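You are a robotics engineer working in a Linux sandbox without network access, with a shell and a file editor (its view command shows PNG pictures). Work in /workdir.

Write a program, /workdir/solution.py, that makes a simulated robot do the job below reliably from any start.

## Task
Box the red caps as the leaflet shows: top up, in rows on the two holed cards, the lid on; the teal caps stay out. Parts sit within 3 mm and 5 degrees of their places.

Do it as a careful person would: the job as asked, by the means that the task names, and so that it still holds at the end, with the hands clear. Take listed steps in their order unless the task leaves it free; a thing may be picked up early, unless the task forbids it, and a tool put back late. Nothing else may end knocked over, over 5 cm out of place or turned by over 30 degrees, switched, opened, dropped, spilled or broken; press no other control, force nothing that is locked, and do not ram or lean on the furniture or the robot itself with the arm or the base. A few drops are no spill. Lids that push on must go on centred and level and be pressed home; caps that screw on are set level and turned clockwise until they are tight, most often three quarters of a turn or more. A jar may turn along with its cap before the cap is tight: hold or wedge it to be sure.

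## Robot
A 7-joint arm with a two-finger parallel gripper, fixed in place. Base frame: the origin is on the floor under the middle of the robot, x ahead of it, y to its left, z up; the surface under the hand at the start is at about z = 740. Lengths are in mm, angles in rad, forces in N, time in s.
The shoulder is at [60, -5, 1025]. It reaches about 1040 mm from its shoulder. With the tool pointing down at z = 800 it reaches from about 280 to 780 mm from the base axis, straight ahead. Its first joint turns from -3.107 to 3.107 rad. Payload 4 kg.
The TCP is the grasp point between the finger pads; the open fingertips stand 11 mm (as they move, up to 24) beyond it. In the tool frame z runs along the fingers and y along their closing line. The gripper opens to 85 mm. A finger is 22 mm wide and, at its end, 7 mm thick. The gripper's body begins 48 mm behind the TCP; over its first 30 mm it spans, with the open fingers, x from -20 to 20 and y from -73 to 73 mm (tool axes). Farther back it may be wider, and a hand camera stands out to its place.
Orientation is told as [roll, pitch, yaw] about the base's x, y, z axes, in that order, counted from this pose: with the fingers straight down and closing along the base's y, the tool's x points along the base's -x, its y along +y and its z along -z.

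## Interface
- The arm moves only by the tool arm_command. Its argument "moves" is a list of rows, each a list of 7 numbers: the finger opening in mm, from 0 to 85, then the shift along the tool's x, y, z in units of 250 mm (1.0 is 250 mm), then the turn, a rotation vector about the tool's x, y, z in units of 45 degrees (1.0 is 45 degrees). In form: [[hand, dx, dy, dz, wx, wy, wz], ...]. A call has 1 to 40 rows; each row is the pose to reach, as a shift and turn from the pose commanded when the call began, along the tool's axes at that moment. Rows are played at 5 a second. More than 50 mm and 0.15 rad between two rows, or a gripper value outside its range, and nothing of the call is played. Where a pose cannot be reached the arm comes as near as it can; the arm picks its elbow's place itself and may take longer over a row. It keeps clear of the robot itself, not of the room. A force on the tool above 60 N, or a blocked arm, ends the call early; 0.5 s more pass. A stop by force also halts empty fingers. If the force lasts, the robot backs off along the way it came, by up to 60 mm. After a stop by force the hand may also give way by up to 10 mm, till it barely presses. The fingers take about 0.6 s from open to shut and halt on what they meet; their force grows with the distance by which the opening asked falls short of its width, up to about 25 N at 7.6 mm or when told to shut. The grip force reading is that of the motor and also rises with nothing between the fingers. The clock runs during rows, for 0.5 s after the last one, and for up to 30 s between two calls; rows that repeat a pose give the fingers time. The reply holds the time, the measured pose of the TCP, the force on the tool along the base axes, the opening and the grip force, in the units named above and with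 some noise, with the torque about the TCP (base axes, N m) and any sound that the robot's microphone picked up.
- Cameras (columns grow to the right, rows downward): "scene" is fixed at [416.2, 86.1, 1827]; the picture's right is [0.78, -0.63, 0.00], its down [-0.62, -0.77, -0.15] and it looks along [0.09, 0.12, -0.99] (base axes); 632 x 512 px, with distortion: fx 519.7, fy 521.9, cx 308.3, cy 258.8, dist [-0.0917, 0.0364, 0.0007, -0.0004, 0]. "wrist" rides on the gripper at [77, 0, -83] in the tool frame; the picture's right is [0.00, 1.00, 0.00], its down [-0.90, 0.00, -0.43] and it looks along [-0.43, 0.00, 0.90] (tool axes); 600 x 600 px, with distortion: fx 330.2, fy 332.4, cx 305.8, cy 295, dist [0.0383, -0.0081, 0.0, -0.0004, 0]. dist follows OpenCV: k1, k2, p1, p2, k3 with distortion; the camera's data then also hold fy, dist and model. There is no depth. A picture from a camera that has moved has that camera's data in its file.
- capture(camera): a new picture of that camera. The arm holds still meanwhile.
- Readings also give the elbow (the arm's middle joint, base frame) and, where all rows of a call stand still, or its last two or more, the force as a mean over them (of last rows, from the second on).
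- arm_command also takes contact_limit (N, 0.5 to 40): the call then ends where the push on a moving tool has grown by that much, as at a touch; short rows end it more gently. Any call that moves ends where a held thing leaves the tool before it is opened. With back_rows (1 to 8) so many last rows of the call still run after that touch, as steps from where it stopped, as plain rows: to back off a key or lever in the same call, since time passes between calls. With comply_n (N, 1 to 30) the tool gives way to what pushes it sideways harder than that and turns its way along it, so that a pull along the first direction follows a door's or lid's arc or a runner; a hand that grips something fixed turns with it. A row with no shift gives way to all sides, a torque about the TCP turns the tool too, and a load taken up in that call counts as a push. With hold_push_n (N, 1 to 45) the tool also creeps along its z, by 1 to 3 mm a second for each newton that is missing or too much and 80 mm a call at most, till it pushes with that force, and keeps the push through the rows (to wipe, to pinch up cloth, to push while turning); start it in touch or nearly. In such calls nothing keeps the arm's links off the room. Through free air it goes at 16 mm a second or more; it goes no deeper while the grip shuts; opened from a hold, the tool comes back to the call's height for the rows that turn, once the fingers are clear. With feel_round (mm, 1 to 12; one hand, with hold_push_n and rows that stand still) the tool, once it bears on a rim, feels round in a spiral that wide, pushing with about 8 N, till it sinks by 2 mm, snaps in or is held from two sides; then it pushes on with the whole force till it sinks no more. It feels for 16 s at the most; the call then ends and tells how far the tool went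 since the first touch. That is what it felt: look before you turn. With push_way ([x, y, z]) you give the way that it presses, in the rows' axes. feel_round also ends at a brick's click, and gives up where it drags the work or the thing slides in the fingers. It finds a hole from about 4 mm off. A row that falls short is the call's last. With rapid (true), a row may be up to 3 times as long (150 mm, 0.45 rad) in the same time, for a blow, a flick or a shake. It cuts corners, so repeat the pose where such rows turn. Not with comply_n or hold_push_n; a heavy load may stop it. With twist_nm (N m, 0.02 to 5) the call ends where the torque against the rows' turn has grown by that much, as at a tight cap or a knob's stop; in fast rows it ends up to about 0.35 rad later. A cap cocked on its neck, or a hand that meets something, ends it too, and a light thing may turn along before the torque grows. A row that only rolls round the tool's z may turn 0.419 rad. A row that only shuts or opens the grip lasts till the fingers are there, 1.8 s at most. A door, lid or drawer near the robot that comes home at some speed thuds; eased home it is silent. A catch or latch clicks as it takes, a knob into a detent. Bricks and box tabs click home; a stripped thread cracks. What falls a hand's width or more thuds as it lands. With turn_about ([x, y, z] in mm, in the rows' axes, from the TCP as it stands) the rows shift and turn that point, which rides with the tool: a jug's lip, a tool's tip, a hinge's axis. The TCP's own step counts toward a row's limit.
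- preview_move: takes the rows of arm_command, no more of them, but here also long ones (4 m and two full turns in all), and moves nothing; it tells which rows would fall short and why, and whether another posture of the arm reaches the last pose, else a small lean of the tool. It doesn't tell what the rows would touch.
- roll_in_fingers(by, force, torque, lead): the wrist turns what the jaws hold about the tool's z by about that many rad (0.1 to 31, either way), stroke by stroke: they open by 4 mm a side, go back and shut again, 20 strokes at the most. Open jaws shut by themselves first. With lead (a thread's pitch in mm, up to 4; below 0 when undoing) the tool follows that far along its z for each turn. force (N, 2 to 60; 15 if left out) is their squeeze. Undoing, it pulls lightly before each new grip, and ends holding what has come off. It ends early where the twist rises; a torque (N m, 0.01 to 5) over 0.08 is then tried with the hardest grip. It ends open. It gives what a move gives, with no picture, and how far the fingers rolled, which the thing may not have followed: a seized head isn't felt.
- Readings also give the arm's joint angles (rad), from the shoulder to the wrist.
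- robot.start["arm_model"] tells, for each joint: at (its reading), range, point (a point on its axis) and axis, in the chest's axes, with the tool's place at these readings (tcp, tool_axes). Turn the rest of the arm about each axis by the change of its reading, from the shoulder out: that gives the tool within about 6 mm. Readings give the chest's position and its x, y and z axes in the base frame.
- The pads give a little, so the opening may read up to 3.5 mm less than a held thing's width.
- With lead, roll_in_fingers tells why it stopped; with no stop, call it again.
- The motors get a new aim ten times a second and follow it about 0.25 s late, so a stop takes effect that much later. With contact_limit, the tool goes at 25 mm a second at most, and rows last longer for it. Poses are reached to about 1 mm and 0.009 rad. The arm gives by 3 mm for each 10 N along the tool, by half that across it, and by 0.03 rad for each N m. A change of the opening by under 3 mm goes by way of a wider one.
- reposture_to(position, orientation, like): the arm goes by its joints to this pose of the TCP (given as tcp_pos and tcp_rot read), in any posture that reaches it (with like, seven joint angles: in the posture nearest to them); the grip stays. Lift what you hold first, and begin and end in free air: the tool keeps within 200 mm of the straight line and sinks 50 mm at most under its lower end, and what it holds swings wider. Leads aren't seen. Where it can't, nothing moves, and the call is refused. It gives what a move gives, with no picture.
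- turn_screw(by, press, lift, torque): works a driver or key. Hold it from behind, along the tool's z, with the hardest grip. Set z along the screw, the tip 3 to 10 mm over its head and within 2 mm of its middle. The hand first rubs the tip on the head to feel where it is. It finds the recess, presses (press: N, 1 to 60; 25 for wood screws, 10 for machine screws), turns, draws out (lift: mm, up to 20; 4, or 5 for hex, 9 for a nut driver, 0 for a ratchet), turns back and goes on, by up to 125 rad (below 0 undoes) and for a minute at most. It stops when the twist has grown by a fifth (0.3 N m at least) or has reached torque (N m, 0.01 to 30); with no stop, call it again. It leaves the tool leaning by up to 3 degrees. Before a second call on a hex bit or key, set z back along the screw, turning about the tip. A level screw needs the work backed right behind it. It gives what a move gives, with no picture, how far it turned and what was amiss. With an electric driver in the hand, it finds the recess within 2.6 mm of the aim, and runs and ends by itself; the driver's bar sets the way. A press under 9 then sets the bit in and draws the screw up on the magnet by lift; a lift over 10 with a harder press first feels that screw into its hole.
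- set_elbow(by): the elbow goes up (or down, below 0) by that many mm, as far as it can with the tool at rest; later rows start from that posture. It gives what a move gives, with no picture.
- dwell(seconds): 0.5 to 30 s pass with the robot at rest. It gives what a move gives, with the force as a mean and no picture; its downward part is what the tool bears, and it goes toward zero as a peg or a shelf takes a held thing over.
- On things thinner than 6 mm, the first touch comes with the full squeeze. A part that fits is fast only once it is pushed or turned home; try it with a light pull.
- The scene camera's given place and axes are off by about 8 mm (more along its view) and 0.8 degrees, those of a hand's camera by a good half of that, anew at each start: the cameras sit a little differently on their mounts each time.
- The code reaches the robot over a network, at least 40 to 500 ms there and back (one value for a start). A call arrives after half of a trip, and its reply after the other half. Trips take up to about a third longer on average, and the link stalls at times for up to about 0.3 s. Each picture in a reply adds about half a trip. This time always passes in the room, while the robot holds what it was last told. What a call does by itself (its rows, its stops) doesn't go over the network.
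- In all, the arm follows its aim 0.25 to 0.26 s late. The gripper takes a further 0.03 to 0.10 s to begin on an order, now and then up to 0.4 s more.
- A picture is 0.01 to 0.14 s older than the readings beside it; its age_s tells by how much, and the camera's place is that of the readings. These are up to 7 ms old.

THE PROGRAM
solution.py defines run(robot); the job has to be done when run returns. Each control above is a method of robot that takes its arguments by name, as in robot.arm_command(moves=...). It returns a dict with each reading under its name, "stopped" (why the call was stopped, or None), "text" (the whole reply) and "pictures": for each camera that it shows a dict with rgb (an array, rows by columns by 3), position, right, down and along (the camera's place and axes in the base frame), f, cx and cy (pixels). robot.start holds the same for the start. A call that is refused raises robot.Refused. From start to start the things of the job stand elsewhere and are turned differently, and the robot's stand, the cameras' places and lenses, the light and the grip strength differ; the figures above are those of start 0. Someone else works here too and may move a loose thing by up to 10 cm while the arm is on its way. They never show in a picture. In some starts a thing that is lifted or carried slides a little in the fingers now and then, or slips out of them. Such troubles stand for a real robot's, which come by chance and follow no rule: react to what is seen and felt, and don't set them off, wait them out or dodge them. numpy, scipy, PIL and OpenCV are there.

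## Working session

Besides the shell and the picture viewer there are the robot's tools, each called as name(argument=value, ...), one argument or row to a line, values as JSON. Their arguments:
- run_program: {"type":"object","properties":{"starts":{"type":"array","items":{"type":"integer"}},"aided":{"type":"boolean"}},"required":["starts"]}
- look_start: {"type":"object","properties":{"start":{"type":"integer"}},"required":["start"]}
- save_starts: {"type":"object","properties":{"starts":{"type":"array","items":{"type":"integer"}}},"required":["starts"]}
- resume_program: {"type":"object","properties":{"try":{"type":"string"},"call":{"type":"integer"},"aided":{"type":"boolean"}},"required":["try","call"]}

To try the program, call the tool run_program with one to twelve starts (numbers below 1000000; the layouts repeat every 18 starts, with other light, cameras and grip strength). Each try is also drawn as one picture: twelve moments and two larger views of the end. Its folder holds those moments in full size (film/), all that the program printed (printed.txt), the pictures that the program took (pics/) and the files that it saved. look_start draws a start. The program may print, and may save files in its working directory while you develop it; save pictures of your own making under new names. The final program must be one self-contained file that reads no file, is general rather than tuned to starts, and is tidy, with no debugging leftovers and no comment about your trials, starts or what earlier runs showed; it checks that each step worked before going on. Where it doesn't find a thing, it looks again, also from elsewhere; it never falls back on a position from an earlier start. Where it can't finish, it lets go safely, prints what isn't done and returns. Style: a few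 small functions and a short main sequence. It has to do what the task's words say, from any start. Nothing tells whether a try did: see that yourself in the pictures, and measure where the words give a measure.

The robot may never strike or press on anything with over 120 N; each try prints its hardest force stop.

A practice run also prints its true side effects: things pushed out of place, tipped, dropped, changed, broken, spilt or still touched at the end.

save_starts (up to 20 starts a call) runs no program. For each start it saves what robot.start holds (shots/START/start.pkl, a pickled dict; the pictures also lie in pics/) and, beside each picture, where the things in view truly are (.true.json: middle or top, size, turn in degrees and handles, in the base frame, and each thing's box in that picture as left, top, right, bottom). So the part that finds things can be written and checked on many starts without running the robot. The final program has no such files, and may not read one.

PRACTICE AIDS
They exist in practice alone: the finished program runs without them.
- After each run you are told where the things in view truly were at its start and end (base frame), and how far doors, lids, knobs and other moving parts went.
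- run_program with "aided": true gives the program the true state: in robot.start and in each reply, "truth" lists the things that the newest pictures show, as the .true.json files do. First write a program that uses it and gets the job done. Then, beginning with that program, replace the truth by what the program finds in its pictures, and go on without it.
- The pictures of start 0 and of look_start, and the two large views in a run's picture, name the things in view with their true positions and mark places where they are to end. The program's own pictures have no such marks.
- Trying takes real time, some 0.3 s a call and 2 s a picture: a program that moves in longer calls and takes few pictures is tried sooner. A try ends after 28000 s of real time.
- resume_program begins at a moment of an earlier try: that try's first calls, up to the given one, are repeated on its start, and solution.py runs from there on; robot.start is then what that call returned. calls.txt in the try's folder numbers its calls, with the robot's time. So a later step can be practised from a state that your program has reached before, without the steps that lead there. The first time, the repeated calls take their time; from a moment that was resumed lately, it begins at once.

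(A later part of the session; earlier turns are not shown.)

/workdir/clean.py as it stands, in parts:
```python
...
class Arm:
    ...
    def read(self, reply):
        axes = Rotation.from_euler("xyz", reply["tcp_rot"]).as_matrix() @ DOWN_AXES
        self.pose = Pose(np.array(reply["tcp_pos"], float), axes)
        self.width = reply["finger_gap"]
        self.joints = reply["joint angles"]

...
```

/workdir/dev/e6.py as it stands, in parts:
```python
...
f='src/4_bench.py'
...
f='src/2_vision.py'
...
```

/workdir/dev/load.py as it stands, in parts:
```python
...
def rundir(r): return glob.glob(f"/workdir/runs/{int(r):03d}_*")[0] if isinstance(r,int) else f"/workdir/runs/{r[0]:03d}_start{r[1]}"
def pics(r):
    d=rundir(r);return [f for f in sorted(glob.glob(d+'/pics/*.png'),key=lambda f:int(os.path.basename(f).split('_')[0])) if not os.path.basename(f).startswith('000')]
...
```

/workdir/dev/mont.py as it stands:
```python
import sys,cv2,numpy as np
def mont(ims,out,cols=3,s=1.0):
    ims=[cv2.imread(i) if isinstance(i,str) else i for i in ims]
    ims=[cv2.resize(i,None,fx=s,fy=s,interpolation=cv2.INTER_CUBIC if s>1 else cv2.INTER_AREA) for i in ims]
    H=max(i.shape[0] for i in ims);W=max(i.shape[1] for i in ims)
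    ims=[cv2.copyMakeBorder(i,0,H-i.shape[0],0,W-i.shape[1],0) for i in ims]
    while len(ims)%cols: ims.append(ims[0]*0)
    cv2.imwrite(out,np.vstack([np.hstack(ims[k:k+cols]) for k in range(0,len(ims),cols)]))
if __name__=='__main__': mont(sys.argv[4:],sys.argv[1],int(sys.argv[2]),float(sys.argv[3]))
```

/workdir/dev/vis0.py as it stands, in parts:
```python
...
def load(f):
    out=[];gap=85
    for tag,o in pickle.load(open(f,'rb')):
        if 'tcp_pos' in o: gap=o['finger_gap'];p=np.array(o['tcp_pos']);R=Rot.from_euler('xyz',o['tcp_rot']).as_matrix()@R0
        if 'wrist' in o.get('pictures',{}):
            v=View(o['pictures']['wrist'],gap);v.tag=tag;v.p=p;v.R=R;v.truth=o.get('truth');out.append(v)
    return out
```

run_program(
  starts=[49,22,15,8,1,10,0,3],
  aided=true,
)

```text
start 49: the program ran to its end; ended at 935 s after 566 calls; force stops 0; side effects: none; picture: runs/017_start49/film.png
truly, at the start (base frame, mm): cap carton middle [580.0, 261.0, 767.0], turned -92.0 degrees; holed card middle [751.0, 496.0, 752.0], turned -90.0 degrees; drained cap middle [634.0, 435.0, 754.0], turned 168.0 degrees; drained cap middle [339.0, 545.0, 750.0], turned 131.0 degrees; drained cap middle [376.0, 264.0, 750.0], turned 89.0 degrees; drained cap middle [410.0, 595.0, 750.0], turned 58.0 degrees; drained cap middle [449.0, 387.0, 750.0], turned -55.0 degrees; drained cap middle [489.0, 661.0, 750.0], turned -104.0 degrees; drained cap middle [373.0, 371.0, 750.0], turned -132.0 degrees; drained cap middle [464.0, 329.0, 750.0], turned 108.0 degrees; holed card middle [757.0, 65.0, 752.0], turned -88.0 degrees; drained cap middle [512.0, 129.0, 754.0], turned -168.0 degrees; drained cap middle [428.0, 4.0, 750.0], turned -123.0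 degrees; drained cap middle [616.0, -117.0, 750.0], turned -88.0 degrees; drained cap middle [631.0, 34.0, 754.0], turned 123.0 degrees; drained cap middle [450.0, -55.0, 750.0], turned -4.0 degrees
truly, at the end (base frame, mm): cap carton middle [582.0, 261.0, 767.0], turned -92.0 degrees; carton lid middle [583.0, 261.0, 798.0], turned -92.0 degrees; drained cap middle [522.0, 65.0, 754.0], turned -50.0 degrees; draining tray middle [575.0, 65.0, 746.0], turned -90.0 degrees; drained cap middle [574.0, 442.0, 754.0], turned 110.0 degrees; draining tray middle [575.0, 495.0, 746.0], turned -90.0 degrees; cap packing leaflet middle [943.0, 285.0, 873.0], turned -89.0 degrees
Trouble: the carton has been moved.
Trouble: the carton has been moved.
Trouble: the carton has been moved.
Trouble: the carton has been moved.
Done: both cards and all 16 red caps are in the carton, and the lid is on.

start 22: the program ran to its end; ended at 1779 s after 774 calls; force stops 0; side effects: none; picture: runs/017_start22/film.png
truly, at the start (base frame, mm): cap carton middle [567.0, 263.0, 767.0], turned -93.0 degrees; holed card middle [780.0, 528.0, 752.0], turned -73.0 degrees; drained cap middle [378.0, 511.0, 750.0], turned -174.0 degrees; drained cap middle [489.0, 638.0, 750.0], turned -88.0 degrees; drained cap middle [415.0, 586.0, 750.0], turned -42.0 degrees; drained cap middle [581.0, 644.0, 750.0], turned -64.0 degrees; drained cap middle [379.0, 339.0, 750.0], turned 158.0 degrees; drained cap middle [442.0, 307.0, 750.0], turned -50.0 degrees; drained cap middle [549.0, 497.0, 754.0], turned 127.0 degrees; drained cap middle [554.0, 556.0, 754.0], turned -85.0 degrees; holed card middle [757.0, 83.0, 752.0], turned -92.0 degrees; drained cap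 middle [459.0, 208.0, 750.0], turned -143.0 degrees; drained cap middle [582.0, 90.0, 754.0], turned -141.0 degrees; drained cap middle [388.0, -42.0, 750.0], turned -173.0 degrees; drained cap middle [629.0, -91.0, 750.0], turned -155.0 degrees; drained cap middle [643.0, 78.0, 754.0], turned -54.0 degrees
truly, at the end (base frame, mm): cap carton middle [569.0, 264.0, 767.0], turned -93.0 degrees; holed card middle [812.0, 595.0, 752.0], turned -74.0 degrees; drained cap middle [378.0, 511.0, 750.0], turned -174.0 degrees; drained cap middle [489.0, 638.0, 750.0], turned -88.0 degrees; drained cap middle [415.0, 586.0, 750.0], turned -42.0 degrees; drained cap middle [581.0, 644.0, 750.0], turned -64.0 degrees; drained cap middle [546.0, 320.0, 757.0], turned 159.0 degrees; drained cap middle [597.0, 318.0, 757.0], turned -50.0 degrees; drained cap middle [544.0, 285.0, 757.0], turned 126.0 degrees; drained cap middle [554.0, 556.0, 754.0], turned -85.0 degrees; holed card middle [569.0, 264.0, 756.0], turned -93.0 degrees; drained cap middle [594.0, 242.0, 757.0], turned -97.0 degrees; drained cap middle [596.0, 283.0, 757.0], turned -140.0 degrees; drained cap middle [388.0, -42.0, 750.0], turned -173.0 degrees; drained cap middle [629.0, -91.0, 750.0], turned -155.0 degrees; drained cap middle [592.0, 206.0, 757.0], turned -55.0 degrees
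Trouble: the carton has been moved.
Trouble: the carton has been moved.
Trouble: the carton has been moved.
Trouble: the card could not be picked up.
Trouble: the card is out of reach.
Trouble: the card is out of reach.
Trouble: the card is out of reach.
Trouble: the card is out of reach.
Trouble: the card is out of reach.
Trouble: the card is out of reach.
Trouble: the card is out of reach.
Trouble: the card is out of reach.
Trouble: the card is out of reach.
Trouble: the card is out of reach.
Trouble: the card is out of reach.
Trouble: the card is out of reach.
Trouble: the card is out of reach.
Not done: the card is out of reach. 1 of 2 cards and 8 of 16 caps are in; the lid is not on.

start 15: the program ran to its end; ended at 1215 s after 687 calls; force stops 0; side effects: none; picture: runs/017_start15/film.png
truly, at the start (base frame, mm): cap carton middle [448.0, 116.0, 767.0], turned 167.0 degrees; holed card middle [808.0, 373.0, 752.0], turned -94.0 degrees; drained cap middle [571.0, 502.0, 750.0], turned -116.0 degrees; drained cap middle [675.0, 295.0, 754.0], turned -165.0 degrees; drained cap middle [536.0, 230.0, 750.0], turned 91.0 degrees; drained cap middle [682.0, 356.0, 754.0], turned 24.0 degrees; drained cap middle [638.0, 118.0, 750.0], turned 131.0 degrees; drained cap middle [700.0, 489.0, 750.0], turned -122.0 degrees; drained cap middle [415.0, 266.0, 750.0], turned -93.0 degrees; drained cap middle [642.0, 514.0, 750.0], turned -106.0 degrees; holed card middle [827.0, -152.0, 752.0], turned -96.0 degrees; drained cap middle [392.0, -58.0, 750.0], turned -46.0 degrees; drained cap middle [686.0, -56.0, 754.0], turned -157.0 degrees; drained cap middle [618.0, 42.0, 750.0], turned 149.0 degrees; drained cap middle [454.0,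 2.0, 750.0], turned 8.0 degrees; drained cap middle [721.0, -240.0, 750.0], turned 23.0 degrees
truly, at the end (base frame, mm): cap carton middle [449.0, 115.0, 767.0], turned 167.0 degrees; carton lid middle [450.0, 115.0, 798.0], turned -13.0 degrees; drained cap middle [624.0, 292.0, 754.0], turned 110.0 degrees; draining tray middle [625.0, -85.0, 746.0], turned -90.0 degrees; draining tray middle [625.0, 345.0, 746.0], turned -90.0 degrees
Trouble: the carton has been moved.
Trouble: the carton has been moved.
Trouble: the carton has been moved.
Trouble: the carton has been moved.
Trouble: the carton has been moved.
Done: both cards and all 16 red caps are in the carton, and the lid is on.

start 8: the program ran to its end; ended at 1459 s after 791 calls; force stops 0; side effects: none; picture: runs/017_start8/film.png
truly, at the start (base frame, mm): cap carton middle [566.0, -108.0, 767.0], turned -91.0 degrees; holed card middle [766.0, 102.0, 752.0], turned -91.0 degrees; drained cap middle [536.0, 133.0, 754.0], turned -90.0 degrees; drained cap middle [652.0, 134.0, 754.0], turned -79.0 degrees; drained cap middle [781.0, 225.0, 750.0], turned 45.0 degrees; drained cap middle [383.0, 81.0, 750.0], turned -12.0 degrees; drained cap middle [357.0, 18.0, 750.0], turned 22.0 degrees; drained cap middle [453.0, 187.0, 750.0], turned 16.0 degrees; drained cap middle [653.0, 65.0, 754.0], turned 176.0 degrees; drained cap middle [328.0, -79.0, 750.0], turned -143.0 degrees; holed card middle [756.0, -310.0, 752.0], turned -88.0 degrees; drained cap middle [383.0, -145.0, 750.0], turned -41.0 degrees; drained cap middle [462.0, -475.0, 750.0], turned 178.0 degrees; drained cap middle [664.0, -468.0, 750.0], turned -90.0 degrees; drained cap middle [635.0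, -311.0, 754.0], turned -71.0 degrees; drained cap middle [562.0, -461.0, 750.0], turned -109.0 degrees
truly, at the end (base frame, mm): carton lid middle [568.0, -110.0, 798.0], turned -91.0 degrees; drained cap middle [585.0, 29.0, 754.0], turned 110.0 degrees; draining tray middle [586.0, 82.0, 746.0], turned -90.0 degrees; drained cap middle [529.0, -319.0, 754.0], turned -53.0 degrees; draining tray middle [582.0, -321.0, 746.0], turned -93.0 degrees; cap packing leaflet middle [943.0, -125.0, 873.0], turned -90.0 degrees
Trouble: the carton has been moved.
Trouble: a cap does not stand in its place.
Trouble: the carton has been moved.
Trouble: the carton has been moved.
Trouble: the carton has been moved.
Trouble: the carton has been moved.
Trouble: a cap slipped out of the fingers.
Done: both cards and all 16 red caps are in the carton, and the lid is on.

start 1: the program ran to its end; ended at 716 s after 417 calls; force stops 0; side effects: none; picture: runs/017_start1/film.png
truly, at the start (base frame, mm): cap carton middle [621.0, 63.0, 767.0], turned 94.0 degrees; holed card middle [800.0, 268.0, 752.0], turned -94.0 degrees; drained cap middle [561.0, 265.0, 754.0], turned -91.0 degrees; drained cap middle [734.0, 467.0, 750.0], turned 39.0 degrees; drained cap middle [476.0, -2.0, 750.0], turned -33.0 degrees; drained cap middle [402.0, 113.0, 750.0], turned 133.0 degrees; drained cap middle [408.0, 221.0, 750.0], turned 49.0 degrees; drained cap middle [679.0, 298.0, 754.0], turned -121.0 degrees; drained cap middle [612.0, 483.0, 750.0], turned -39.0 degrees; drained cap middle [347.0, 237.0, 750.0], turned 42.0 degrees; holed card middle [798.0, -121.0, 752.0], turned -90.0 degrees; drained cap middle [477.0, 136.0, 750.0], turned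 -40.0 degrees; drained cap middle [516.0, -224.0, 750.0], turned -159.0 degrees; drained cap middle [363.0, -103.0, 750.0], turned 69.0 degrees; drained cap middle [639.0, -280.0, 750.0], turned -47.0 degrees; drained cap middle [455.0, -216.0, 750.0], turned 166.0 degrees
truly, at the end (base frame, mm): cap carton middle [619.0, 63.0, 767.0], turned 93.0 degrees; drained cap middle [734.0, 467.0, 750.0], turned 39.0 degrees; drained cap middle [612.0, 483.0, 750.0], turned -39.0 degrees; drained cap middle [361.0, 244.0, 750.0], turned 78.0 degrees; holed card middle [618.0, 62.0, 779.0], turned -87.0 degrees; drained cap middle [516.0, -224.0, 750.0], turned -159.0 degrees; drained cap middle [641.0, 119.0, 780.0], turned 69.0 degrees; drained cap middle [639.0, -280.0, 750.0], turned -47.0 degrees; drained cap middle [645.0, 43.0, 780.0], turned 165.0 degrees; drained cap middle [644.0, 85.0, 780.0], turned 27.0 degrees; carton lid middle [780.0, 77.0, 760.0], turned -87.0 degrees; drained cap middle [624.0, 242.0, 754.0], turned 110.0 degrees; draining tray middle [625.0, 295.0, 746.0], turned -90.0 degrees
Trouble: the card could not be picked up.
Trouble: the carton has been moved.
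Trouble: the carton has been moved.
Trouble: practice.
Not done: practice. 2 of 2 cards and 11 of 16 caps are in; the lid is not on.

start 10: the program ran to its end; ended at 1297 s after 646 calls; force stops 0; side effects: none; picture: runs/017_start10/film.png
truly, at the start (base frame, mm): cap carton middle [552.0, 252.0, 767.0], turned 6.0 degrees; holed card middle [753.0, 454.0, 752.0], turned -100.0 degrees; drained cap middle [628.0, 583.0, 750.0], turned -145.0 degrees; drained cap middle [355.0, 425.0, 750.0], turned -156.0 degrees; drained cap middle [391.0, 488.0, 750.0], turned -177.0 degrees; drained cap middle [574.0, 448.0, 754.0], turned -14.0 degrees; drained cap middle [761.0, 583.0, 750.0], turned 93.0 degrees; drained cap middle [441.0, 573.0, 750.0], turned -107.0 degrees; drained cap middle [644.0, 418.0, 754.0], turned -30.0 degrees; drained cap middle [335.0, 360.0, 750.0], turned -100.0 degrees; holed card middle [742.0, -9.0, 752.0], turned -88.0 degrees; drained cap middle [606.0, -128.0, 750.0], turned 36.0 degrees; drained cap middle [639.0, 126.0, 750.0], turned 31.0 degrees; drained cap middle [389.0, 312.0, 750.0], turned -145.0 degrees; drained cap middle [514.0, 71.0, 754.0], turned -101.0 degrees; drained cap middle [392.0, 220.0, 750.0], turned -135.0 degrees
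truly, at the end (base frame, mm): carton lid middle [555.0, 253.0, 798.0], turned 6.0 degrees; drained cap middle [574.0, 392.0, 754.0], turned 110.0 degrees; draining tray middle [575.0, 445.0, 746.0], turned -90.0 degrees; drained cap middle [522.0, 15.0, 754.0], turned -50.0 degrees; draining tray middle [575.0, 15.0, 746.0], turned -90.0 degrees; cap packing leaflet middle [941.0, 227.0, 873.0], turned -89.0 degrees
Trouble: the carton has been moved.
Trouble: the carton has been moved.
Trouble: the carton has been moved.
Trouble: the carton has been moved.
Trouble: the carton has been moved.
Done: both cards and all 16 red caps are in the carton, and the lid is on.

start 0: the program ran to its end; ended at 960 s after 601 calls; force stops 0; side effects: none; picture: runs/017_start0/film.png
truly, at the start (base frame, mm): cap carton middle [578.0, 199.0, 767.0], turned -88.0 degrees; holed card middle [753.0, 420.0, 752.0], turned -90.0 degrees; drained cap middle [406.0, 285.0, 750.0], turned -3.0 degrees; drained cap middle [454.0, 145.0, 750.0], turned -42.0 degrees; drained cap middle [643.0, 440.0, 754.0], turned -115.0 degrees; drained cap middle [377.0, 349.0, 750.0], turned -172.0 degrees; drained cap middle [377.0, 475.0, 750.0], turned -73.0 degrees; drained cap middle [636.0, 561.0, 750.0], turned -30.0 degrees; drained cap middle [519.0, 506.0, 750.0], turned 137.0 degrees; drained cap middle [874.0, 419.0, 750.0], turned -174.0 degrees; holed card middle [747.0, 0.0, 752.0], turned -91.0 degrees; drained cap middle [617.0, -101.0, 754.0], turned 48.0 degrees; drained cap middle [375.0, -50.0, 750.0], turned -12.0 degrees; drained cap middle [453.0, -1.0, 750.0], turned -119.0 degrees; drained cap middle [379.0, 112.0, 750.0], turned 16.0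 degrees; drained cap middle [411.0, -160.0, 750.0], turned 179.0 degrees
truly, at the end (base frame, mm): carton lid middle [580.0, 200.0, 798.0], turned -89.0 degrees; drained cap middle [574.0, 342.0, 754.0], turned 110.0 degrees; drained cap middle [522.0, -35.0, 754.0], turned -50.0 degrees; draining tray middle [575.0, -35.0, 746.0], turned -90.0 degrees; draining tray middle [575.0, 395.0, 746.0], turned -90.0 degrees; cap packing leaflet middle [942.0, 132.0, 873.0], turned -90.0 degrees
Trouble: the carton has been moved.
Trouble: the carton has been moved.
Trouble: the carton has been moved.
Trouble: the carton has been moved.
Done: both cards and all 16 red caps are in the carton, and the lid is on.

start 3: the program ran to its end; ended at 1245 s after 736 calls; force stops 0; side effects: none; picture: runs/017_start3/film.png
truly, at the start (base frame, mm): cap carton middle [622.0, 60.0, 767.0], turned -92.0 degrees; holed card middle [812.0, 289.0, 752.0], turned -89.0 degrees; drained cap middle [749.0, 440.0, 750.0], turned 96.0 degrees; drained cap middle [606.0, 309.0, 754.0], turned -29.0 degrees; drained cap middle [573.0, 245.0, 754.0], turned -10.0 degrees; drained cap middle [444.0, 237.0, 750.0], turned 149.0 degrees; drained cap middle [501.0, 289.0, 750.0], turned 59.0 degrees; drained cap middle [677.0, 304.0, 754.0], turned -99.0 degrees; drained cap middle [465.0, 140.0, 750.0], turned -104.0 degrees; drained cap middle [489.0, 359.0, 750.0], turned 89.0 degrees; holed card middle [801.0, -109.0, 752.0], turned -83.0 degrees; drained cap middle [422.0, -91.0, 750.0], turned 0.0 degrees; drained cap middle [459.0, -15.0, 750.0], turned 52.0 degrees; drained cap middle [460.0, 89.0, 750.0], turned 91.0 degrees; drained cap middle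 [671.0, -283.0, 750.0], turned 93.0 degrees; drained cap middle [664.0, -202.0, 754.0], turned -57.0 degrees
truly, at the end (base frame, mm): cap carton middle [624.0, 59.0, 767.0], turned -93.0 degrees; carton lid middle [623.0, 59.0, 798.0], turned -93.0 degrees; draining tray middle [625.0, -135.0, 746.0], turned -90.0 degrees; drained cap middle [624.0, 242.0, 754.0], turned 110.0 degrees; draining tray middle [625.0, 295.0, 746.0], turned -90.0 degrees; cap packing leaflet middle [990.0, 96.0, 873.0], turned -91.0 degrees
Trouble: the carton has been moved.
Trouble: a cap slipped out of the fingers.
Trouble: the carton has been moved.
Done: both cards and all 16 red caps are in the carton, and the lid is on.
```

```bash
cd /workdir; grep -n "could not be picked" -B22 -A40 runs/017_start22/dbg.txt | cut -c1-230 | head -90
```

```text
198-[281 585s] refit carton True ag 1.00 [568.5 263.8 740.1] r[ -0.   -0.  -92.7] true [569.0, 264.0, 767.0] -93.0 tilt 0
199-[281 585s] TOPS 1 (0.5,-0.2;0.89) (0.2,0.1;0.95) (0.5,0.2;0.94) (0.6,0.2;0.85) (0.4,1.1;0.95) (0.4,0.5;1.00) (0.3,-0.1;0.98) card [-0.   0.   4.5]
200-[285 593s]   pic 53 [412.8  10.1 828.6] q [-0.4  0.5 -0.5  2.1  0.5  0.6  1. ]
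201-[285 593s] refit cap True ag 1.00 [413.5   8.9 740.8] r[ 0. -0. -0.]
202-[287 598s]   settle 1.0 1 [-1.5  0.6  1.4][-2 -2 -4] > [-0.2  0.3  0.3][-2 -4 -4]
203-[289 602s] close_on True cap at [413.5   8.6 740.3] err [0.4 0.7 0.1] w 29.4 head 87 lean 0
204-[292 607s]   pic 54 [540.7 210.2 848.7] q [ 0.1  0.8 -0.5  1.5  0.4  1.   0.8]
205-[292 607s] refit carton True ag 1.00 [568.5 263.5 740.2] r[ -0.   -0.  -92.6] true [569.0, 264.0, 767.0] -93.0 tilt 0
206-[292 607s] refit card True ag 0.96 [568.6 263.8 744.7] r[  0.1   0.  -92.7] true [569.0, 264.0, 756.0] -93.0 tilt 0
207-[292 607s] measure_grip cap ag 1.00 [-0.3 -0.1 35.6] r[179.9  -0.   87.5]
208-[296 614s]   settle 0.6 2 [1.  0.5 0.9][ 1  0 -6] > [ 0.1 -0.2 -0.1][2 0 2]
209-[299 620s]   settle 0.6 2 [-0.7  0.4  0.2][2 0 2] > [ 0.5  0.2 -0.8][-5  0 -4]
210-[300 622s]   STOP stopped in row 6: the force on the tool changed by as much as was aske [540.5, 209.1, 782.2] F [0.1, -0.8, 0.3] gap 29.4
211-[300 622s] set_down True err [ 0.3 -0.6 -0.4] cap
212-[306 631s]   pic 55 [568.2 253.3 877.4] q [ 0.2  0.8 -0.5  1.3  0.4  1.2  0.8]
213-[306 631s] refit carton True ag 1.00 [568.6 263.8 740.1] r[ -0.   -0.  -92.6] true [569.0, 264.0, 767.0] -93.0 tilt 0
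214-[306 631s] TOPS 1 (0.5,-0.2;0.85) (0.1,0.1;0.95) (0.5,0.2;0.90) (0.6,0.2;0.87) (0.4,1.0;0.95) (0.4,0.5;1.00) (0.4,-0.1;0.98) (0.4,0.5;0.85) card [-0.3  0.1  4.5]
215-[306 631s] fill_card done
216-[310 640s]   pic 56 [772.3 524.6 830.2] q [ 0.7  1.3  0.1  0.5  0.3  0.7 -0.6]
217-[310 640s] refit card True ag 1.00 [779.7 527.9 740.7] r[ -0.   -0.  106.6] true [780.0, 528.0, 752.0] -73.0 tilt 0
218-[311 643s]   settle 1.0 0 [ 0.3 -0.6 -0.7][ 0 -4 -3] > [ 0.3 -0.6 -0.7][ 0 -4 -3]
219-[315 651s] close_on False card at [779.7 527.9 740.7] err [-0.4  0.8 40. ] w 24.2 head 17 lean 38
220:[315 651s] lay_card raised Trouble('the card could not be picked up')
221-[319 659s]   pic 57 [ 409.   -54.9 1097.4] q [-0.5  0.1 -0.3  1.6 -0.1  1.4  0.9]
222-[322 665s]   pic 58 [ 649.8   33.2 1090.5] q [ 0.1  0.6 -0.1  1.   0.2  1.5 -0.9]
223-[325 672s]   pic 59 [ 649.5  162.7 1080.8] q [-0.1  0.6 -0.6  1.   0.2  1.3  0.6]
224-[328 677s]   pic 60 [ 395.2  271.3 1099.2] q [ 0.4  0.3 -0.4  1.4  0.2  1.4 -1. ]
225-[331 684s]   pic 61 [ 446.2  460.3 1090.6] q [ 0.5  0.7 -0.8  0.9  0.4  1.5  0.6]
226-[334 689s]   pic 62 [ 547.2  499.8 1052.5] q [ 0.8  0.7 -0.3  1.   0.6  1.1 -0.8]
227-[334 689s] refit carton True ag 0.98 [568.8 263.5 740.2] r[  0.   -0.  -92.7] true [569.0, 264.0, 767.0] -93.0 tilt 0
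228-[334 689s] relocate_carton True carton mid [568.8 263.5 767.2] tilt 0 axis 96 yaw -93 true [569.0, 264.0, 767.0] -93.0 tilt 0
229-[337 696s]   pic 63 [569.3 264.1 930.2] q [-0.   0.9 -0.9  1.2  0.5  1.3  1.1]
230-[340 702s]   pic 64 [592.4 276.  927.3] q [ 0.3  0.8 -0.5  1.1  0.4  1.3 -0.2]
231-[343 707s]   pic 65 [568.1 263.5 930.9] q [ 0.5  0.7 -0.1  1.2  0.3  1.2 -1.6]
232-[343 707s] refit carton True ag 0.99 [568.5 263.6 740. ] r[ -0.   -0.  -92.7] true [569.0, 264.0, 767.0] -93.0 tilt 0
233-[343 707s] relocate_carton True carton mid [568.5 263.6 767. ] tilt 0 axis 84 yaw -93 true [569.0, 264.0, 767.0] -93.0 tilt 0
234-[343 707s] refit card False ag 0.08 [779.7 527.9 740.7] r[ -0.   -0.  106.6]
235-[343 707s] refit card True ag 0.99 [812.8 594.2 740.5] r[ -0.    0.  105.7] true [812.0, 595.0, 752.0] -74.0 tilt 0
236-[343 707s] refit lid True ag 0.97 [740.8 276.3 740.3] r[ 0.   0.  97.1]
237-[343 707s] look_again caps 8 + 8 trays 2 teal 2
238-    carton mid [568.5 263.6 767. ] tilt 0 axis 84 yaw -93 true [569.0, 264.0, 767.0] -93.0 tilt 0
239-    lid mid [740.8 276.3 749.8] tilt 0 axis 78 yaw 97
240-    card mid [812.8 594.2 743.5] tilt 0 axis -175 yaw 106 true [812.0, 595.0, 752.0] -74.0 tilt 0
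241-    true tilted []
242-[343 707s] recover done
243-[343 707s] uncover done
244-[349 737s]   pic 66 [568.9 253.6 877.2] q [ 0.1  0.9 -0.7  1.3  0.6  1.2  0.7]
245-[349 737s] refit carton True ag 1.00 [568.6 263.7 740.2] r[ -0.   -0.  -92.6] true [569.0, 264.0, 767.0] -93.0 tilt 0
246-[349 737s] TOPS 1 (0.5,-0.2;0.89) (0.2,0.1;0.94) (0.5,0.2;0.92) (0.7,0.2;0.90) (0.4,1.1;0.92) (0.4,0.5;0.98) (0.4,-0.0;1.00) (0.5,0.5;0.84) card [-0.3  0.1  4.5]
247-[349 737s] fill_card done
248-[350 740s] lay_card raised Trouble('the card is out of reach')
249-[354 748s]   pic 67 [ 398.1  -11.8 1099.2] q [-0.4  0.  -0.4  1.7  0.   1.4 -0.4]
250-[357 752s]   pic 68 [ 643.6  -42.4 1093.3] q [-0.3  0.6 -0.5  1.   0.2  1.4  0.1]
251-[360 757s]   pic 69 [ 627.1  251.  1089.9] q [ 0.3  0.6 -0.5  0.9  0.4  1.4 -0.5]
252-[363 762s]   pic 70 [ 411.7  225.9 1098.7] q [-0.   0.3 -0.8  1.5  0.2  1.4  0.2]
253-[366 766s]   pic 71 [ 380.7  502.4 1094.1] q [ 0.8  0.6 -0.6  0.9  0.4  1.5 -0.5]
254-[369 771s]   pic 72 [ 611.   425.9 1061.5] q [ 0.3  0.7 -0.7  1.   0.5  1.1 -0. ]
255-[369 771s] refit carton True ag 0.98 [568.7 263.5 740.5] r[  0.   -0.  -92.7] true [569.0, 264.0, 767.0] -93.0 tilt 0
256-[369 771s] relocate_carton True carton mid [568.7 263.5 767.5] tilt 0 axis 94 yaw -93 true [569.0, 264.0, 767.0] -93.0 tilt 0
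257-[372 776s]   pic 73 [569.1 263.8 930.7] q [-0.1  0.9 -1.   1.2  0.6  1.3  1.1]
258-[375 782s]   pic 74 [591.8 276.4 927.6] q [ 0.2  0.8 -0.6  1.1  0.4  1.3 -0.2]
259-[378 788s]   pic 75 [568.2 264.7 930.7] q [ 0.5  0.7 -0.1  1.2  0.3  1.2 -1.7]
260-[378 788s] refit carton True ag 1.00 [568.7 263.6 740.3] r[ -0.   -0.  -92.7] true [569.0, 264.0, 767.0] -93.0 tilt 0
```

```bash
cd /workdir; grep -n "could not be picked" -B16 -A3 runs/017_start1/dbg.txt | cut -c1-230 | head -40; grep -A12 "look_again" runs/017_start1/dbg.txt | cut -c1-200 | head -30
```

```text
10-[28 65s]   pic 8 [615.2 -19.3 858.4] q [-0.6  0.9 -0.5  1.3 -0.2  1.1  1.9]
11-[32 73s]   pic 9 [612.4  92.8 893.7] q [ 0.5  0.8  0.7  1.3 -0.5  1.2 -1.1]
12-[32 73s] survey mount [-1.5  0.5 -9.9] [-8.   2.   4.1] table 740.2 caps 16 trays 2 teal 2
13-    carton mid [621.3  63.1 766.5] tilt 0 axis 135 yaw -86 true [621.0, 63.0, 767.0] 94.0 tilt 0
14-    lid mid [781.   77.4 749.5] tilt 0 axis -159 yaw 93
15-    card mid [ 798.4 -120.8  743.4] tilt 0 axis -134 yaw 90 true [798.0, -121.0, 752.0] -90.0 tilt 0
16-    card mid [800.9 268.  743.4] tilt 0 axis -172 yaw 86 true [800.0, 268.0, 752.0] -94.0 tilt 0
17-    tray mid [625.6 295.  745.6] tilt 0 axis -81 yaw 90
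18-    tray mid [ 625.4 -135.1  745.6] tilt 0 axis -117 yaw 90
19-    cap mid [624.4 242.5 755. ] tilt 0 axis -19 yaw 0
20-    cap mid [ 572.4 -135.3  755.1] tilt 0 axis 72 yaw -0
21-[36 95s]   pic 10 [ 793.2 -121.3  829.3] q [-0.1  1.1  0.4  0.6 -0.4  1.2  0.3]
22-[36 95s] refit card True ag 0.99 [ 798.3 -121.   740.1] r[-0.  -0.  89.7] true [798.0, -121.0, 752.0] -90.0 tilt 0
23-[38 99s]   settle 1.0 1 [-1.3  0.  -0.9][2 0 0] > [-0.6  0.1 -0.3][2 0 0]
24-[42 105s] close_on False card at [ 798.3 -121.   740.1] err [ 0.1 -0.6 40. ] w 23.9 head -0 lean 10
25-[42 105s] FAULTS {'n': 0, 'checks': 0, 'rng': Generator(PCG64) at 0x7F615BD67D80, 'before': {17, 19, 13}, 'after': {4, 15}, 'doubt': {np.int64(12), np.int64(13)}, 'quit': True}
26:[42 105s] lay_card raised Trouble('the card could not be picked up')
27-[46 111s]   pic 11 [ 408.9 -193.1 1098.7] q [ 0.1  0.2  0.7  1.6 -0.1  1.4 -0.2]
28-[49 115s]   pic 12 [ 627.3 -219.7 1088.6] q [-0.2  0.6  0.5  1.  -0.4  1.4  0.5]
29-[52 118s]   pic 13 [ 644.2   75.9 1092.7] q [ 0.4  0.6  0.5  1.  -0.3  1.5 -0.1]
[70 140s] look_again caps 16 + 0 trays 2 teal 2
    carton mid [621.2  63.  766.5] tilt 0 axis 167 yaw -87 true [621.0, 63.0, 767.0] 94.0 tilt 0
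    lid mid [780.8  77.4 749.6] tilt 0 axis -151 yaw 93
    card mid [ 804.5 -183.6  743.3] tilt 0 axis -102 yaw 89 true [804.0, -184.0, 752.0] -91.0 tilt 0
    card mid [800.7 267.8 743.4] tilt 0 axis -170 yaw 86 true [800.0, 268.0, 752.0] -94.0 tilt 0
    true tilted []
[70 140s] recover done
[74 174s]   pic 20 [794.5 267.7 831. ] q [ 0.5  1.2  0.4  0.6 -0.3  1.1 -0.4]
[74 174s] refit card True ag 0.99 [800.6 267.6 740.5] r[-0. -0. 86.] true [800.0, 268.0, 752.0] -94.0 tilt 0
[76 178s]   settle 1.0 1 [-1.6 -0.4 -0.6][-4  3 -2] > [0.4 0.5 0.8][ 5  0 -1]
[78 182s] close_on True card at [800.6 267.6 740.5] err [ 0.4  0.1 -0.9] w 4.2 head -4 lean 18
[81 187s]   pic 21 [561.7  59.5 843.4] q [ 0.3  0.5  0.2  1.9 -0.3  0.4  0.2]
[81 187s] measure_grip card ag 0.89 [-7.3  0.1 34.4] r[-162.     0.1  -90. ]
```

```bash
cd /workdir; grep -c . /dev/null; grep -H "Trouble" runs/0{0,1}[0-9]_*/printed.txt | grep -v "^runs/01[347]" | sed 's/printed.txt://' | sort | uniq -c | cut -c1-140; echo; grep -H "Trouble" runs/01[34]_*/printed.txt | grep -i "picked\|where it was\|reach" | grep -v carton | sed 's/printed.txt://' | sort | uniq -c; p=runs/017_start22/pics; ls $p | grep png | sed -n '57,66p' | tr '\n' ' '
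```

```text
0
      1 runs/005_start0/Not done: Trouble('a cap is not seen in its hole')
      1 runs/006_start0/Not done: Trouble('the cap is not seen in the fingers')
      1 runs/006_start1/Not done: Trouble('the cap is not seen in the fingers')
      1 runs/006_start2/Not done: Trouble('the cap is not seen in the fingers')
      1 runs/006_start3/Not done: Trouble('the cap is not seen in the fingers')
      1 runs/007_start10/Not done: Trouble('the arm did not get where it had to go')
      3 runs/009_start11/Trouble: a cap does not sit right in the fingers.
      8 runs/009_start11/Trouble: it found no way there; nothing moved.
      6 runs/009_start11/Trouble: no more red caps can be found.
      1 runs/009_start12/Trouble: the lid is not where it was.
      1 runs/009_start16/Trouble: a card could not be picked up.
      1 runs/009_start6/Trouble: a cap does not sit right in the fingers.
      3 runs/010_start0/Trouble: a cap slipped out of the fingers.
      1 runs/010_start0/Trouble: a card slipped out of the fingers.
      1 runs/010_start0/Trouble: a lid slipped out of the fingers.
      3 runs/010_start1/Trouble: a cap slipped out of the fingers.
      1 runs/010_start1/Trouble: a card slipped out of the fingers.
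      2 runs/010_start1/Trouble: a lid slipped out of the fingers.
      1 runs/010_start1/Trouble: it found no way there; nothing moved.
      3 runs/010_start10/Trouble: a cap slipped out of the fingers.
      1 runs/010_start10/Trouble: a card slipped out of the fingers.
      1 runs/010_start10/Trouble: a lid slipped out of the fingers.
      7 runs/010_start11/Trouble: a cap slipped out of the fingers.
     10 runs/010_start11/Trouble: no cap could be stood upright.
      2 runs/010_start15/Trouble: a cap does not stand in its place.
      3 runs/010_start15/Trouble: a cap slipped out of the fingers.
      1 runs/010_start15/Trouble: a card slipped out of the fingers.
      1 runs/010_start15/Trouble: a lid slipped out of the fingers.
     16 runs/010_start2/Trouble: a cap could not be picked up.
      1 runs/010_start2/Trouble: a cap slipped out of the fingers.
      1 runs/010_start3/Trouble: a cap does not stand in its place.
      3 runs/010_start3/Trouble: a cap slipped out of the fingers.
      2 runs/010_start3/Trouble: a card slipped out of the fingers.
      1 runs/010_start3/Trouble: a lid slipped out of the fingers.
     13 runs/010_start4/Trouble: a cap could not be picked up.
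      1 runs/010_start4/Trouble: a cap does not stand in its place.
      2 runs/010_start4/Trouble: a cap slipped out of the fingers.
      1 runs/010_start4/Trouble: a card slipped out of the fingers.
     11 runs/010_start5/Trouble: a cap does not sit right in the fingers.
      2 runs/010_start5/Trouble: a cap does not stand in its place.
      3 runs/010_start5/Trouble: a cap slipped out of the fingers.
      1 runs/010_start5/Trouble: a card slipped out of the fingers.
      4 runs/010_start7/Trouble: a cap slipped out of the fingers.
      1 runs/010_start7/Trouble: a card slipped out of the fingers.
      1 runs/010_start7/Trouble: a lid could not be picked up.
      1 runs/010_start7/Trouble: a lid slipped out of the fingers.
      1 runs/010_start7/Trouble: no cap could be stood upright.
     15 runs/010_start8/Trouble: a cap could not be picked up.
      1 runs/010_start8/Trouble: a cap slipped out of the fingers.
      1 runs/010_start8/Trouble: a card slipped out of the fingers.
      3 runs/010_start9/Trouble: a cap slipped out of the fingers.
      1 runs/010_start9/Trouble: a card slipped out of the fingers.
      1 runs/010_start9/Trouble: a lid slipped out of the fingers.
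      8 runs/011_start0/Trouble: a cap slipped out of the fingers.
      4 runs/011_start0/Trouble: it found no way there; nothing moved.
      1 runs/011_start11/Trouble: a cap does not go into its hole.
      2 runs/011_start11/Trouble: a cap does not stand in its place.
      7 runs/011_start11/Trouble: a cap slipped out of the fingers.
      1 runs/011_start12/Trouble: a cap does not stand in its place.
      6 runs/011_start12/Trouble: a cap slipped out of the fingers.
      8 runs/011_start13/Trouble: a cap slipped out of the fingers.
      9 runs/011_start14/Trouble: a cap slipped out of the fingers.
      5 runs/011_start15/Trouble: a cap slipped out of the fingers.
     12 runs/011_start15/Trouble: it found no way there; nothing moved.
     10 runs/011_start2/Trouble: a cap slipped out of the fingers.
      5 runs/011_start3/Trouble: a cap slipped out of the fingers.
      1 runs/011_start3/Trouble: a lid slipped out of the fingers.
      8 runs/011_start4/Trouble: a cap slipped out of the fingers.
      3 runs/011_start4/Trouble: it found no way there; nothing moved.
      2 runs/011_start5/Trouble: a cap does not stand in its place.
      6 runs/011_start5/Trouble: a cap slipped out of the fingers.
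      5 runs/011_start6/Trouble: a cap slipped out of the fingers.
      1 runs/011_start6/Trouble: a card slipped out of the fingers.
      9 runs/011_start8/Trouble: a cap slipped out of the fingers.
      1 runs/012_start18/Trouble: a lid slipped out of the fingers.
      1 runs/012_start21/Trouble: a lid slipped out of the fingers.
      7 runs/012_start22/Trouble: a cap does not stand in its place.
      1 runs/012_start25/Trouble: the lid is not where it was.
      1 runs/012_start28/Trouble: a cap could not be picked up.
     11 runs/012_start28/Trouble: a cap does not stand in its place.
      1 runs/012_start28/Trouble: a cap slipped out of the fingers.
      1 runs/012_start33/Trouble: the card could not be picked up.
      1 runs/012_start35/Trouble: the card could not be picked up.
      1 runs/016_start26/Trouble: a card slipped out of the fingers.
      1 runs/016_start27/Trouble: a card slipped out of the fingers.
      1 runs/016_start32/Trouble: a cap does not stand in its place.
      2 runs/016_start49/Trouble: the carton is not where it was.

      1 runs/013_start13/Trouble: the card is not where it was.
      1 runs/013_start22/Trouble: the card is not where it was.
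      1 runs/014_start15/Trouble: the card is not where it was.
     40 runs/014_start16/Trouble: the card could not be picked up.
      1 runs/014_start2/Trouble: the card could not be picked up.
      1 runs/014_start7/Trouble: the lid could not be picked up.
334_wrist.png 349_wrist.png 353_wrist.png 363_wrist.png 366_wrist.png 369_wrist.png 372_wrist.png 376_wrist.png 379_wrist.png 382_wrist.png 
```

```bash
cd /workdir; cat > dev/t10.py <<'EOF'
exec(open('/workdir/dev/load.py').read())
r=(17,22); f=pics(r)
mont([f[56],f[62],f[61],sorted(glob.glob(rundir(r)+'/film/*.png'))[-1]],'/workdir/dev/t.png',2,1)
EOF
python3 dev/t10.py
```

```text
(no output)
```

View /workdir/dev/t.png

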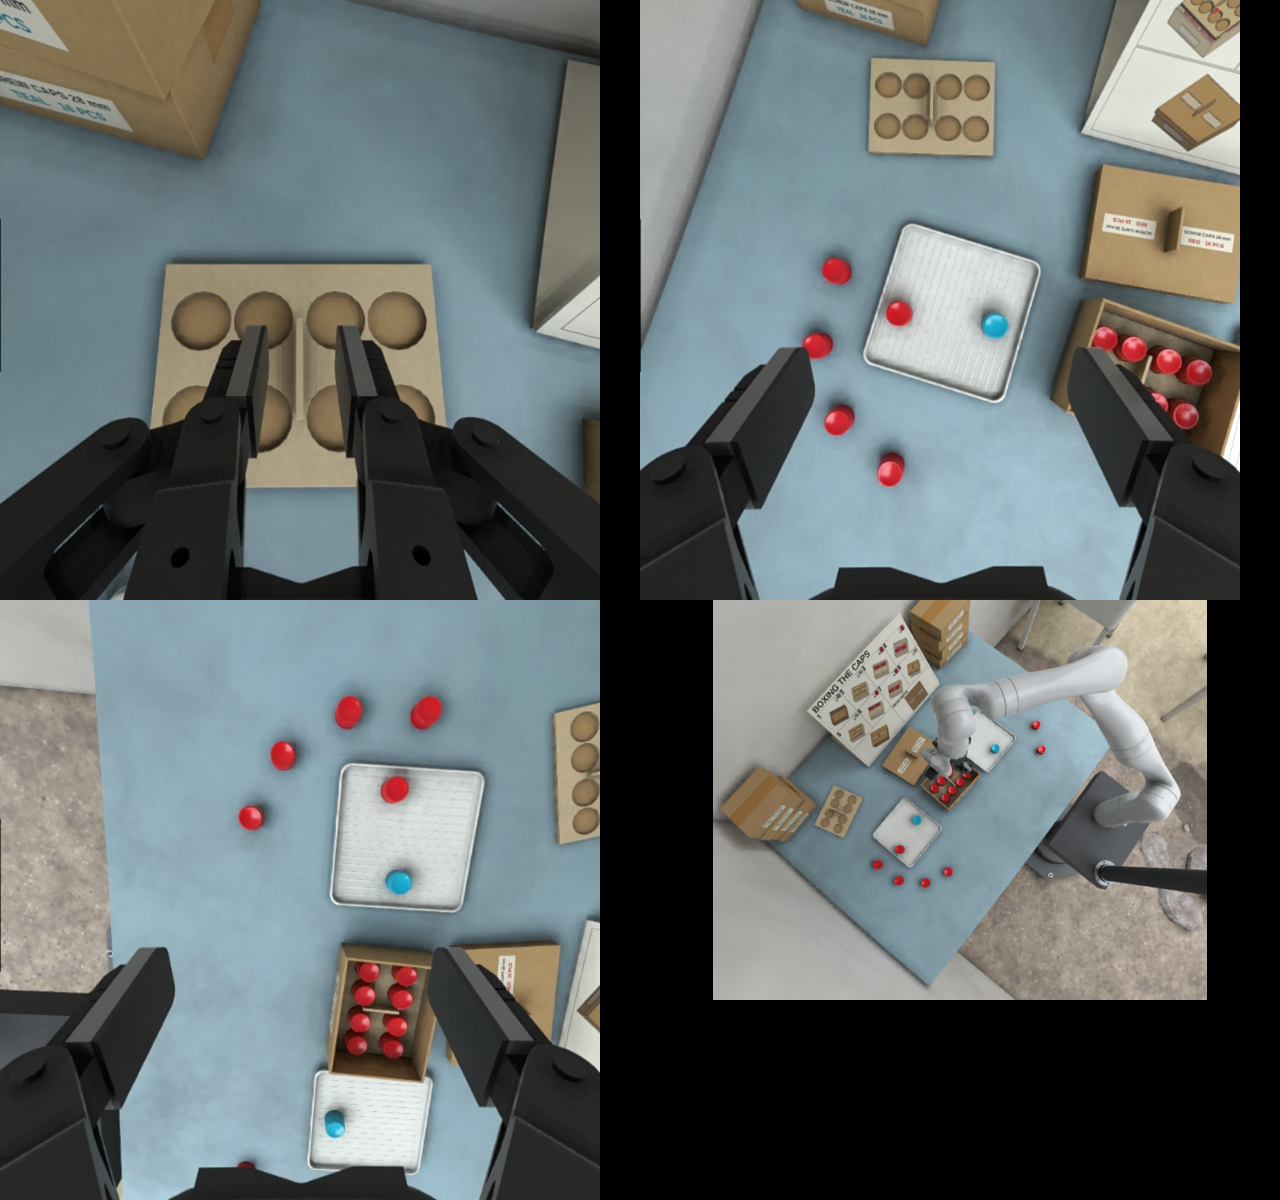

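```bash
cd /workdir; for d in 009_start12 009_start16 012_start25 012_start33 012_start35 012_start28 013_start13 013_start22 014_start15 014_start2 014_start7; do echo "== $d"; awk '/survey|look_again/{n=0;blk=1;print substr($0,1,40);next} blk&&/^    (lid|card) /{print substr($0,1,75);next} /^    /{next} {blk=0} /raised.*(picked up|not where it was)/{print substr($0,1,100)}' runs/$d/dbg.txt | grep -m1 -B4 -A4 -E "raised.*(card|lid|cap) (is not|could)"; done
```

```text
== 009_start12
[26 67s] survey mount [ 1.5 -1.7  0.7] [
    lid mid [737.1 171.  749.3] tilt 0 axis -124 yaw 91
    card mid [742.1 408.9 743.4] tilt 0 axis -80 yaw 89 true [742.0, 408.0,
    card mid [753.9 -23.7 743.1] tilt 0 axis 154 yaw 91 true [754.0, -24.0,
[433 724s] close_lid raised Trouble('the lid is not where it was')
[455 756s] look_again caps 0 + 8 others 
    lid mid [745.1 107.  749.5] tilt 0 axis -108 yaw 92
== 009_start16
[26 78s] survey mount [ 1.3  1.  -2.2] [
    lid mid [744.5 236.9 749.7] tilt 0 axis 160 yaw 95
    card mid [757.1 445.3 743.6] tilt 0 axis -109 yaw 88 true [757.0, 445.0
    card mid [747.8   8.8 743.2] tilt 0 axis 160 yaw 89 true [747.0, 9.0, 7
[243 495s] close_on raised Trouble('a card could not be picked up')
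[243 495s] lay_card raised Trouble('a card could not be picked up')
[266 538s] look_again caps 8 + 8 others 
    lid mid [744.5 236.8 749.9] tilt 0 axis 169 yaw 95
    card mid [759.7 475.6 743.5] tilt 0 axis 114 yaw 88 true [759.0, 475.0,
== 012_start25
[32 79s] survey mount [-0.3  2.6 -8.9] [
    lid mid [738.7 192.7 749.1] tilt 0 axis -41 yaw 91
    card mid [755.9 391.3 743. ] tilt 0 axis -145 yaw 89
    card mid [747.5 -58.  742.6] tilt 0 axis -123 yaw 84
[485 798s] close_lid raised Trouble('the lid is not where it was')
[513 836s] look_again caps 0 + 8 trays 2
    lid mid [728.  164.6 749.2] tilt 0 axis -30 yaw 90
== 012_start33
[32 82s] survey mount [-0.2 -4.4  4.2] [
    lid mid [792.8 124.  749. ] tilt 0 axis 14 yaw 103
    card mid [ 827.  -152.7  742.8] tilt 0 axis -123 yaw 84
    card mid [807.5 373.3 742.7] tilt 0 axis -117 yaw 86
[256 447s] lay_card raised Trouble('the card could not be picked up')
[284 486s] look_again caps 8 + 8 trays 2
    lid mid [792.5 124.  749.2] tilt 0 axis 12 yaw 103
    card mid [ 814.  -248.4  743.2] tilt 0 axis -85 yaw 84
== 012_start35
[32 78s] survey mount [-2.1 -1.3 -4.9] [
    lid mid [745.3 288.9 749.5] tilt 0 axis 121 yaw 95
    card mid [757.5  93.1 743.3] tilt 0 axis -110 yaw 88
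    card mid [757.2 491.1 743.2] tilt 0 axis 94 yaw 83
[42 109s] lay_card raised Trouble('the card could not be picked up')
[70 148s] look_again caps 16 + 0 trays 2
    lid mid [745.2 288.9 749.6] tilt 0 axis 93 yaw 95
    card mid [748.   64.3 743.4] tilt 0 axis -77 yaw 87
    card mid [757.1 491.3 743. ] tilt 0 axis 101 yaw 83
== 012_start28
[1009 2156s] look_again caps 4 + 4 trays
    lid mid [746.7 230.3 749.9] tilt 0 axis 133 yaw 91
[1082 2309s] look_again caps 4 + 4 trays
    lid mid [746.9 230.2 749.7] tilt 0 axis 140 yaw 91
[1144 2463s] fill_card raised Trouble('a cap could not be picked up')
[1172 2515s] look_again caps 3 + 5 trays
    lid mid [746.7 230.3 749.8] tilt 0 axis 136 yaw 91
[1226 2632s] look_again caps 3 + 5 trays
    lid mid [746.8 230.2 749.9] tilt 0 axis 128 yaw 91
== 013_start13
[32 83s] survey mount [-3.1 -5.8 -1.4] [
    lid mid [745.4 275.2 749.6] tilt 0 axis 148 yaw 89
    card mid [757.   64.9 743.4] tilt 0 axis -117 yaw 92 true [757.0, 65.0,
    card mid [750.7 496.3 743.4] tilt 0 axis 107 yaw 90 true [751.0, 496.0,
[36 102s] lay_card raised Trouble('the card is not where it was')
[64 147s] look_again caps 16 + 0 trays 2
    lid mid [745.5 275.3 749.6] tilt 0 axis 143 yaw 89
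    card mid [782.7  81.5 743.1] tilt 0 axis -96 yaw 90 true [783.0, 82.0, 
    card mid [750.8 496.5 743.3] tilt 0 axis 95 yaw 90 true [751.0, 496.0, 
== 013_start22
[32 89s] survey mount [0.  4.7 9.2] [-2.
    lid mid [740.8 276.3 749.7] tilt 0 axis 41 yaw 97
    card mid [780.3 527.8 742.7] tilt 0 axis -94 yaw 107 true [780.0, 528.0
    card mid [757.4  82.  743.5] tilt 0 axis -152 yaw 88 true [757.0, 83.0,
[36 107s] lay_card raised Trouble('the card is not where it was')
[64 155s] look_again caps 16 + 0 trays 2
    lid mid [740.8 276.4 749.7] tilt 0 axis 71 yaw 97
    card mid [780.1 527.9 743.2] tilt 0 axis -95 yaw 107 true [780.0, 528.0
    card mid [734.8 -12.7 743.6] tilt 0 axis -122 yaw 88 true [735.0, -13.0
== 014_start15
    card mid [440.2  67.9 797.5] tilt 0 axis 121 yaw -13 true [440.0, 68.0,
[452 924s] look_again caps 8 + 8 trays 2
    lid mid [793.1 123.8 749.3] tilt 0 axis -65 yaw 103
    card mid [434.6  70.2 791.2] tilt 21 axis 76 yaw -14 true [436.0, 73.0,
[473 983s] lay_card raised Trouble('the card is not where it was')
[502 1026s] look_again caps 8 + 8 trays 
    lid mid [793.  123.9 749.3] tilt 0 axis -71 yaw 103
    card mid [326.4 -30.7 743. ] tilt 0 axis -168 yaw 167 true [326.0, -30.
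[825 1612s] look_again caps 0 + 8 trays 
== 014_start2
[32 75s] survey mount [ 2.3  3.4 -2.4] [
    lid mid [731.7 178.1 749.6] tilt 0 axis -178 yaw 98
    card mid [759.8 399.4 743.2] tilt 0 axis -155 yaw 90 true [760.0, 400.0
    card mid [757.1 -35.4 743.4] tilt 0 axis -144 yaw 92 true [757.0, -35.0
[234 394s] lay_card raised Trouble('the card could not be picked up')
[262 430s] look_again caps 8 + 8 trays 2
    lid mid [731.6 178.2 749.9] tilt 0 axis -60 yaw 97
    card mid [758.7 480.9 743.2] tilt 0 axis 151 yaw 90 true [759.0, 481.0,
[306 515s] look_again caps 8 + 8 trays 2
== 014_start7
    card mid [630.2  71.4 785.2] tilt 22 axis -94 yaw 85 true [630.0, 68.0,
[437 862s] look_again caps 8 + 8 trays 2
    lid mid [738.7 192.1 749.9] tilt 0 axis -49 yaw 91
    card mid [545.8 168.2 797.5] tilt 0 axis -166 yaw 87 true [546.0, 168.0
[717 1374s] close_lid raised Trouble('the lid could not be picked up')
[745 1413s] look_again caps 0 + 8 trays 
    lid mid [728.2 163.9 749.7] tilt 0 axis 102 yaw 90
[787 1505s] look_again caps 0 + 8 trays 
    lid mid [524.3 191.7 790.5] tilt 12 axis 177 yaw 87
```

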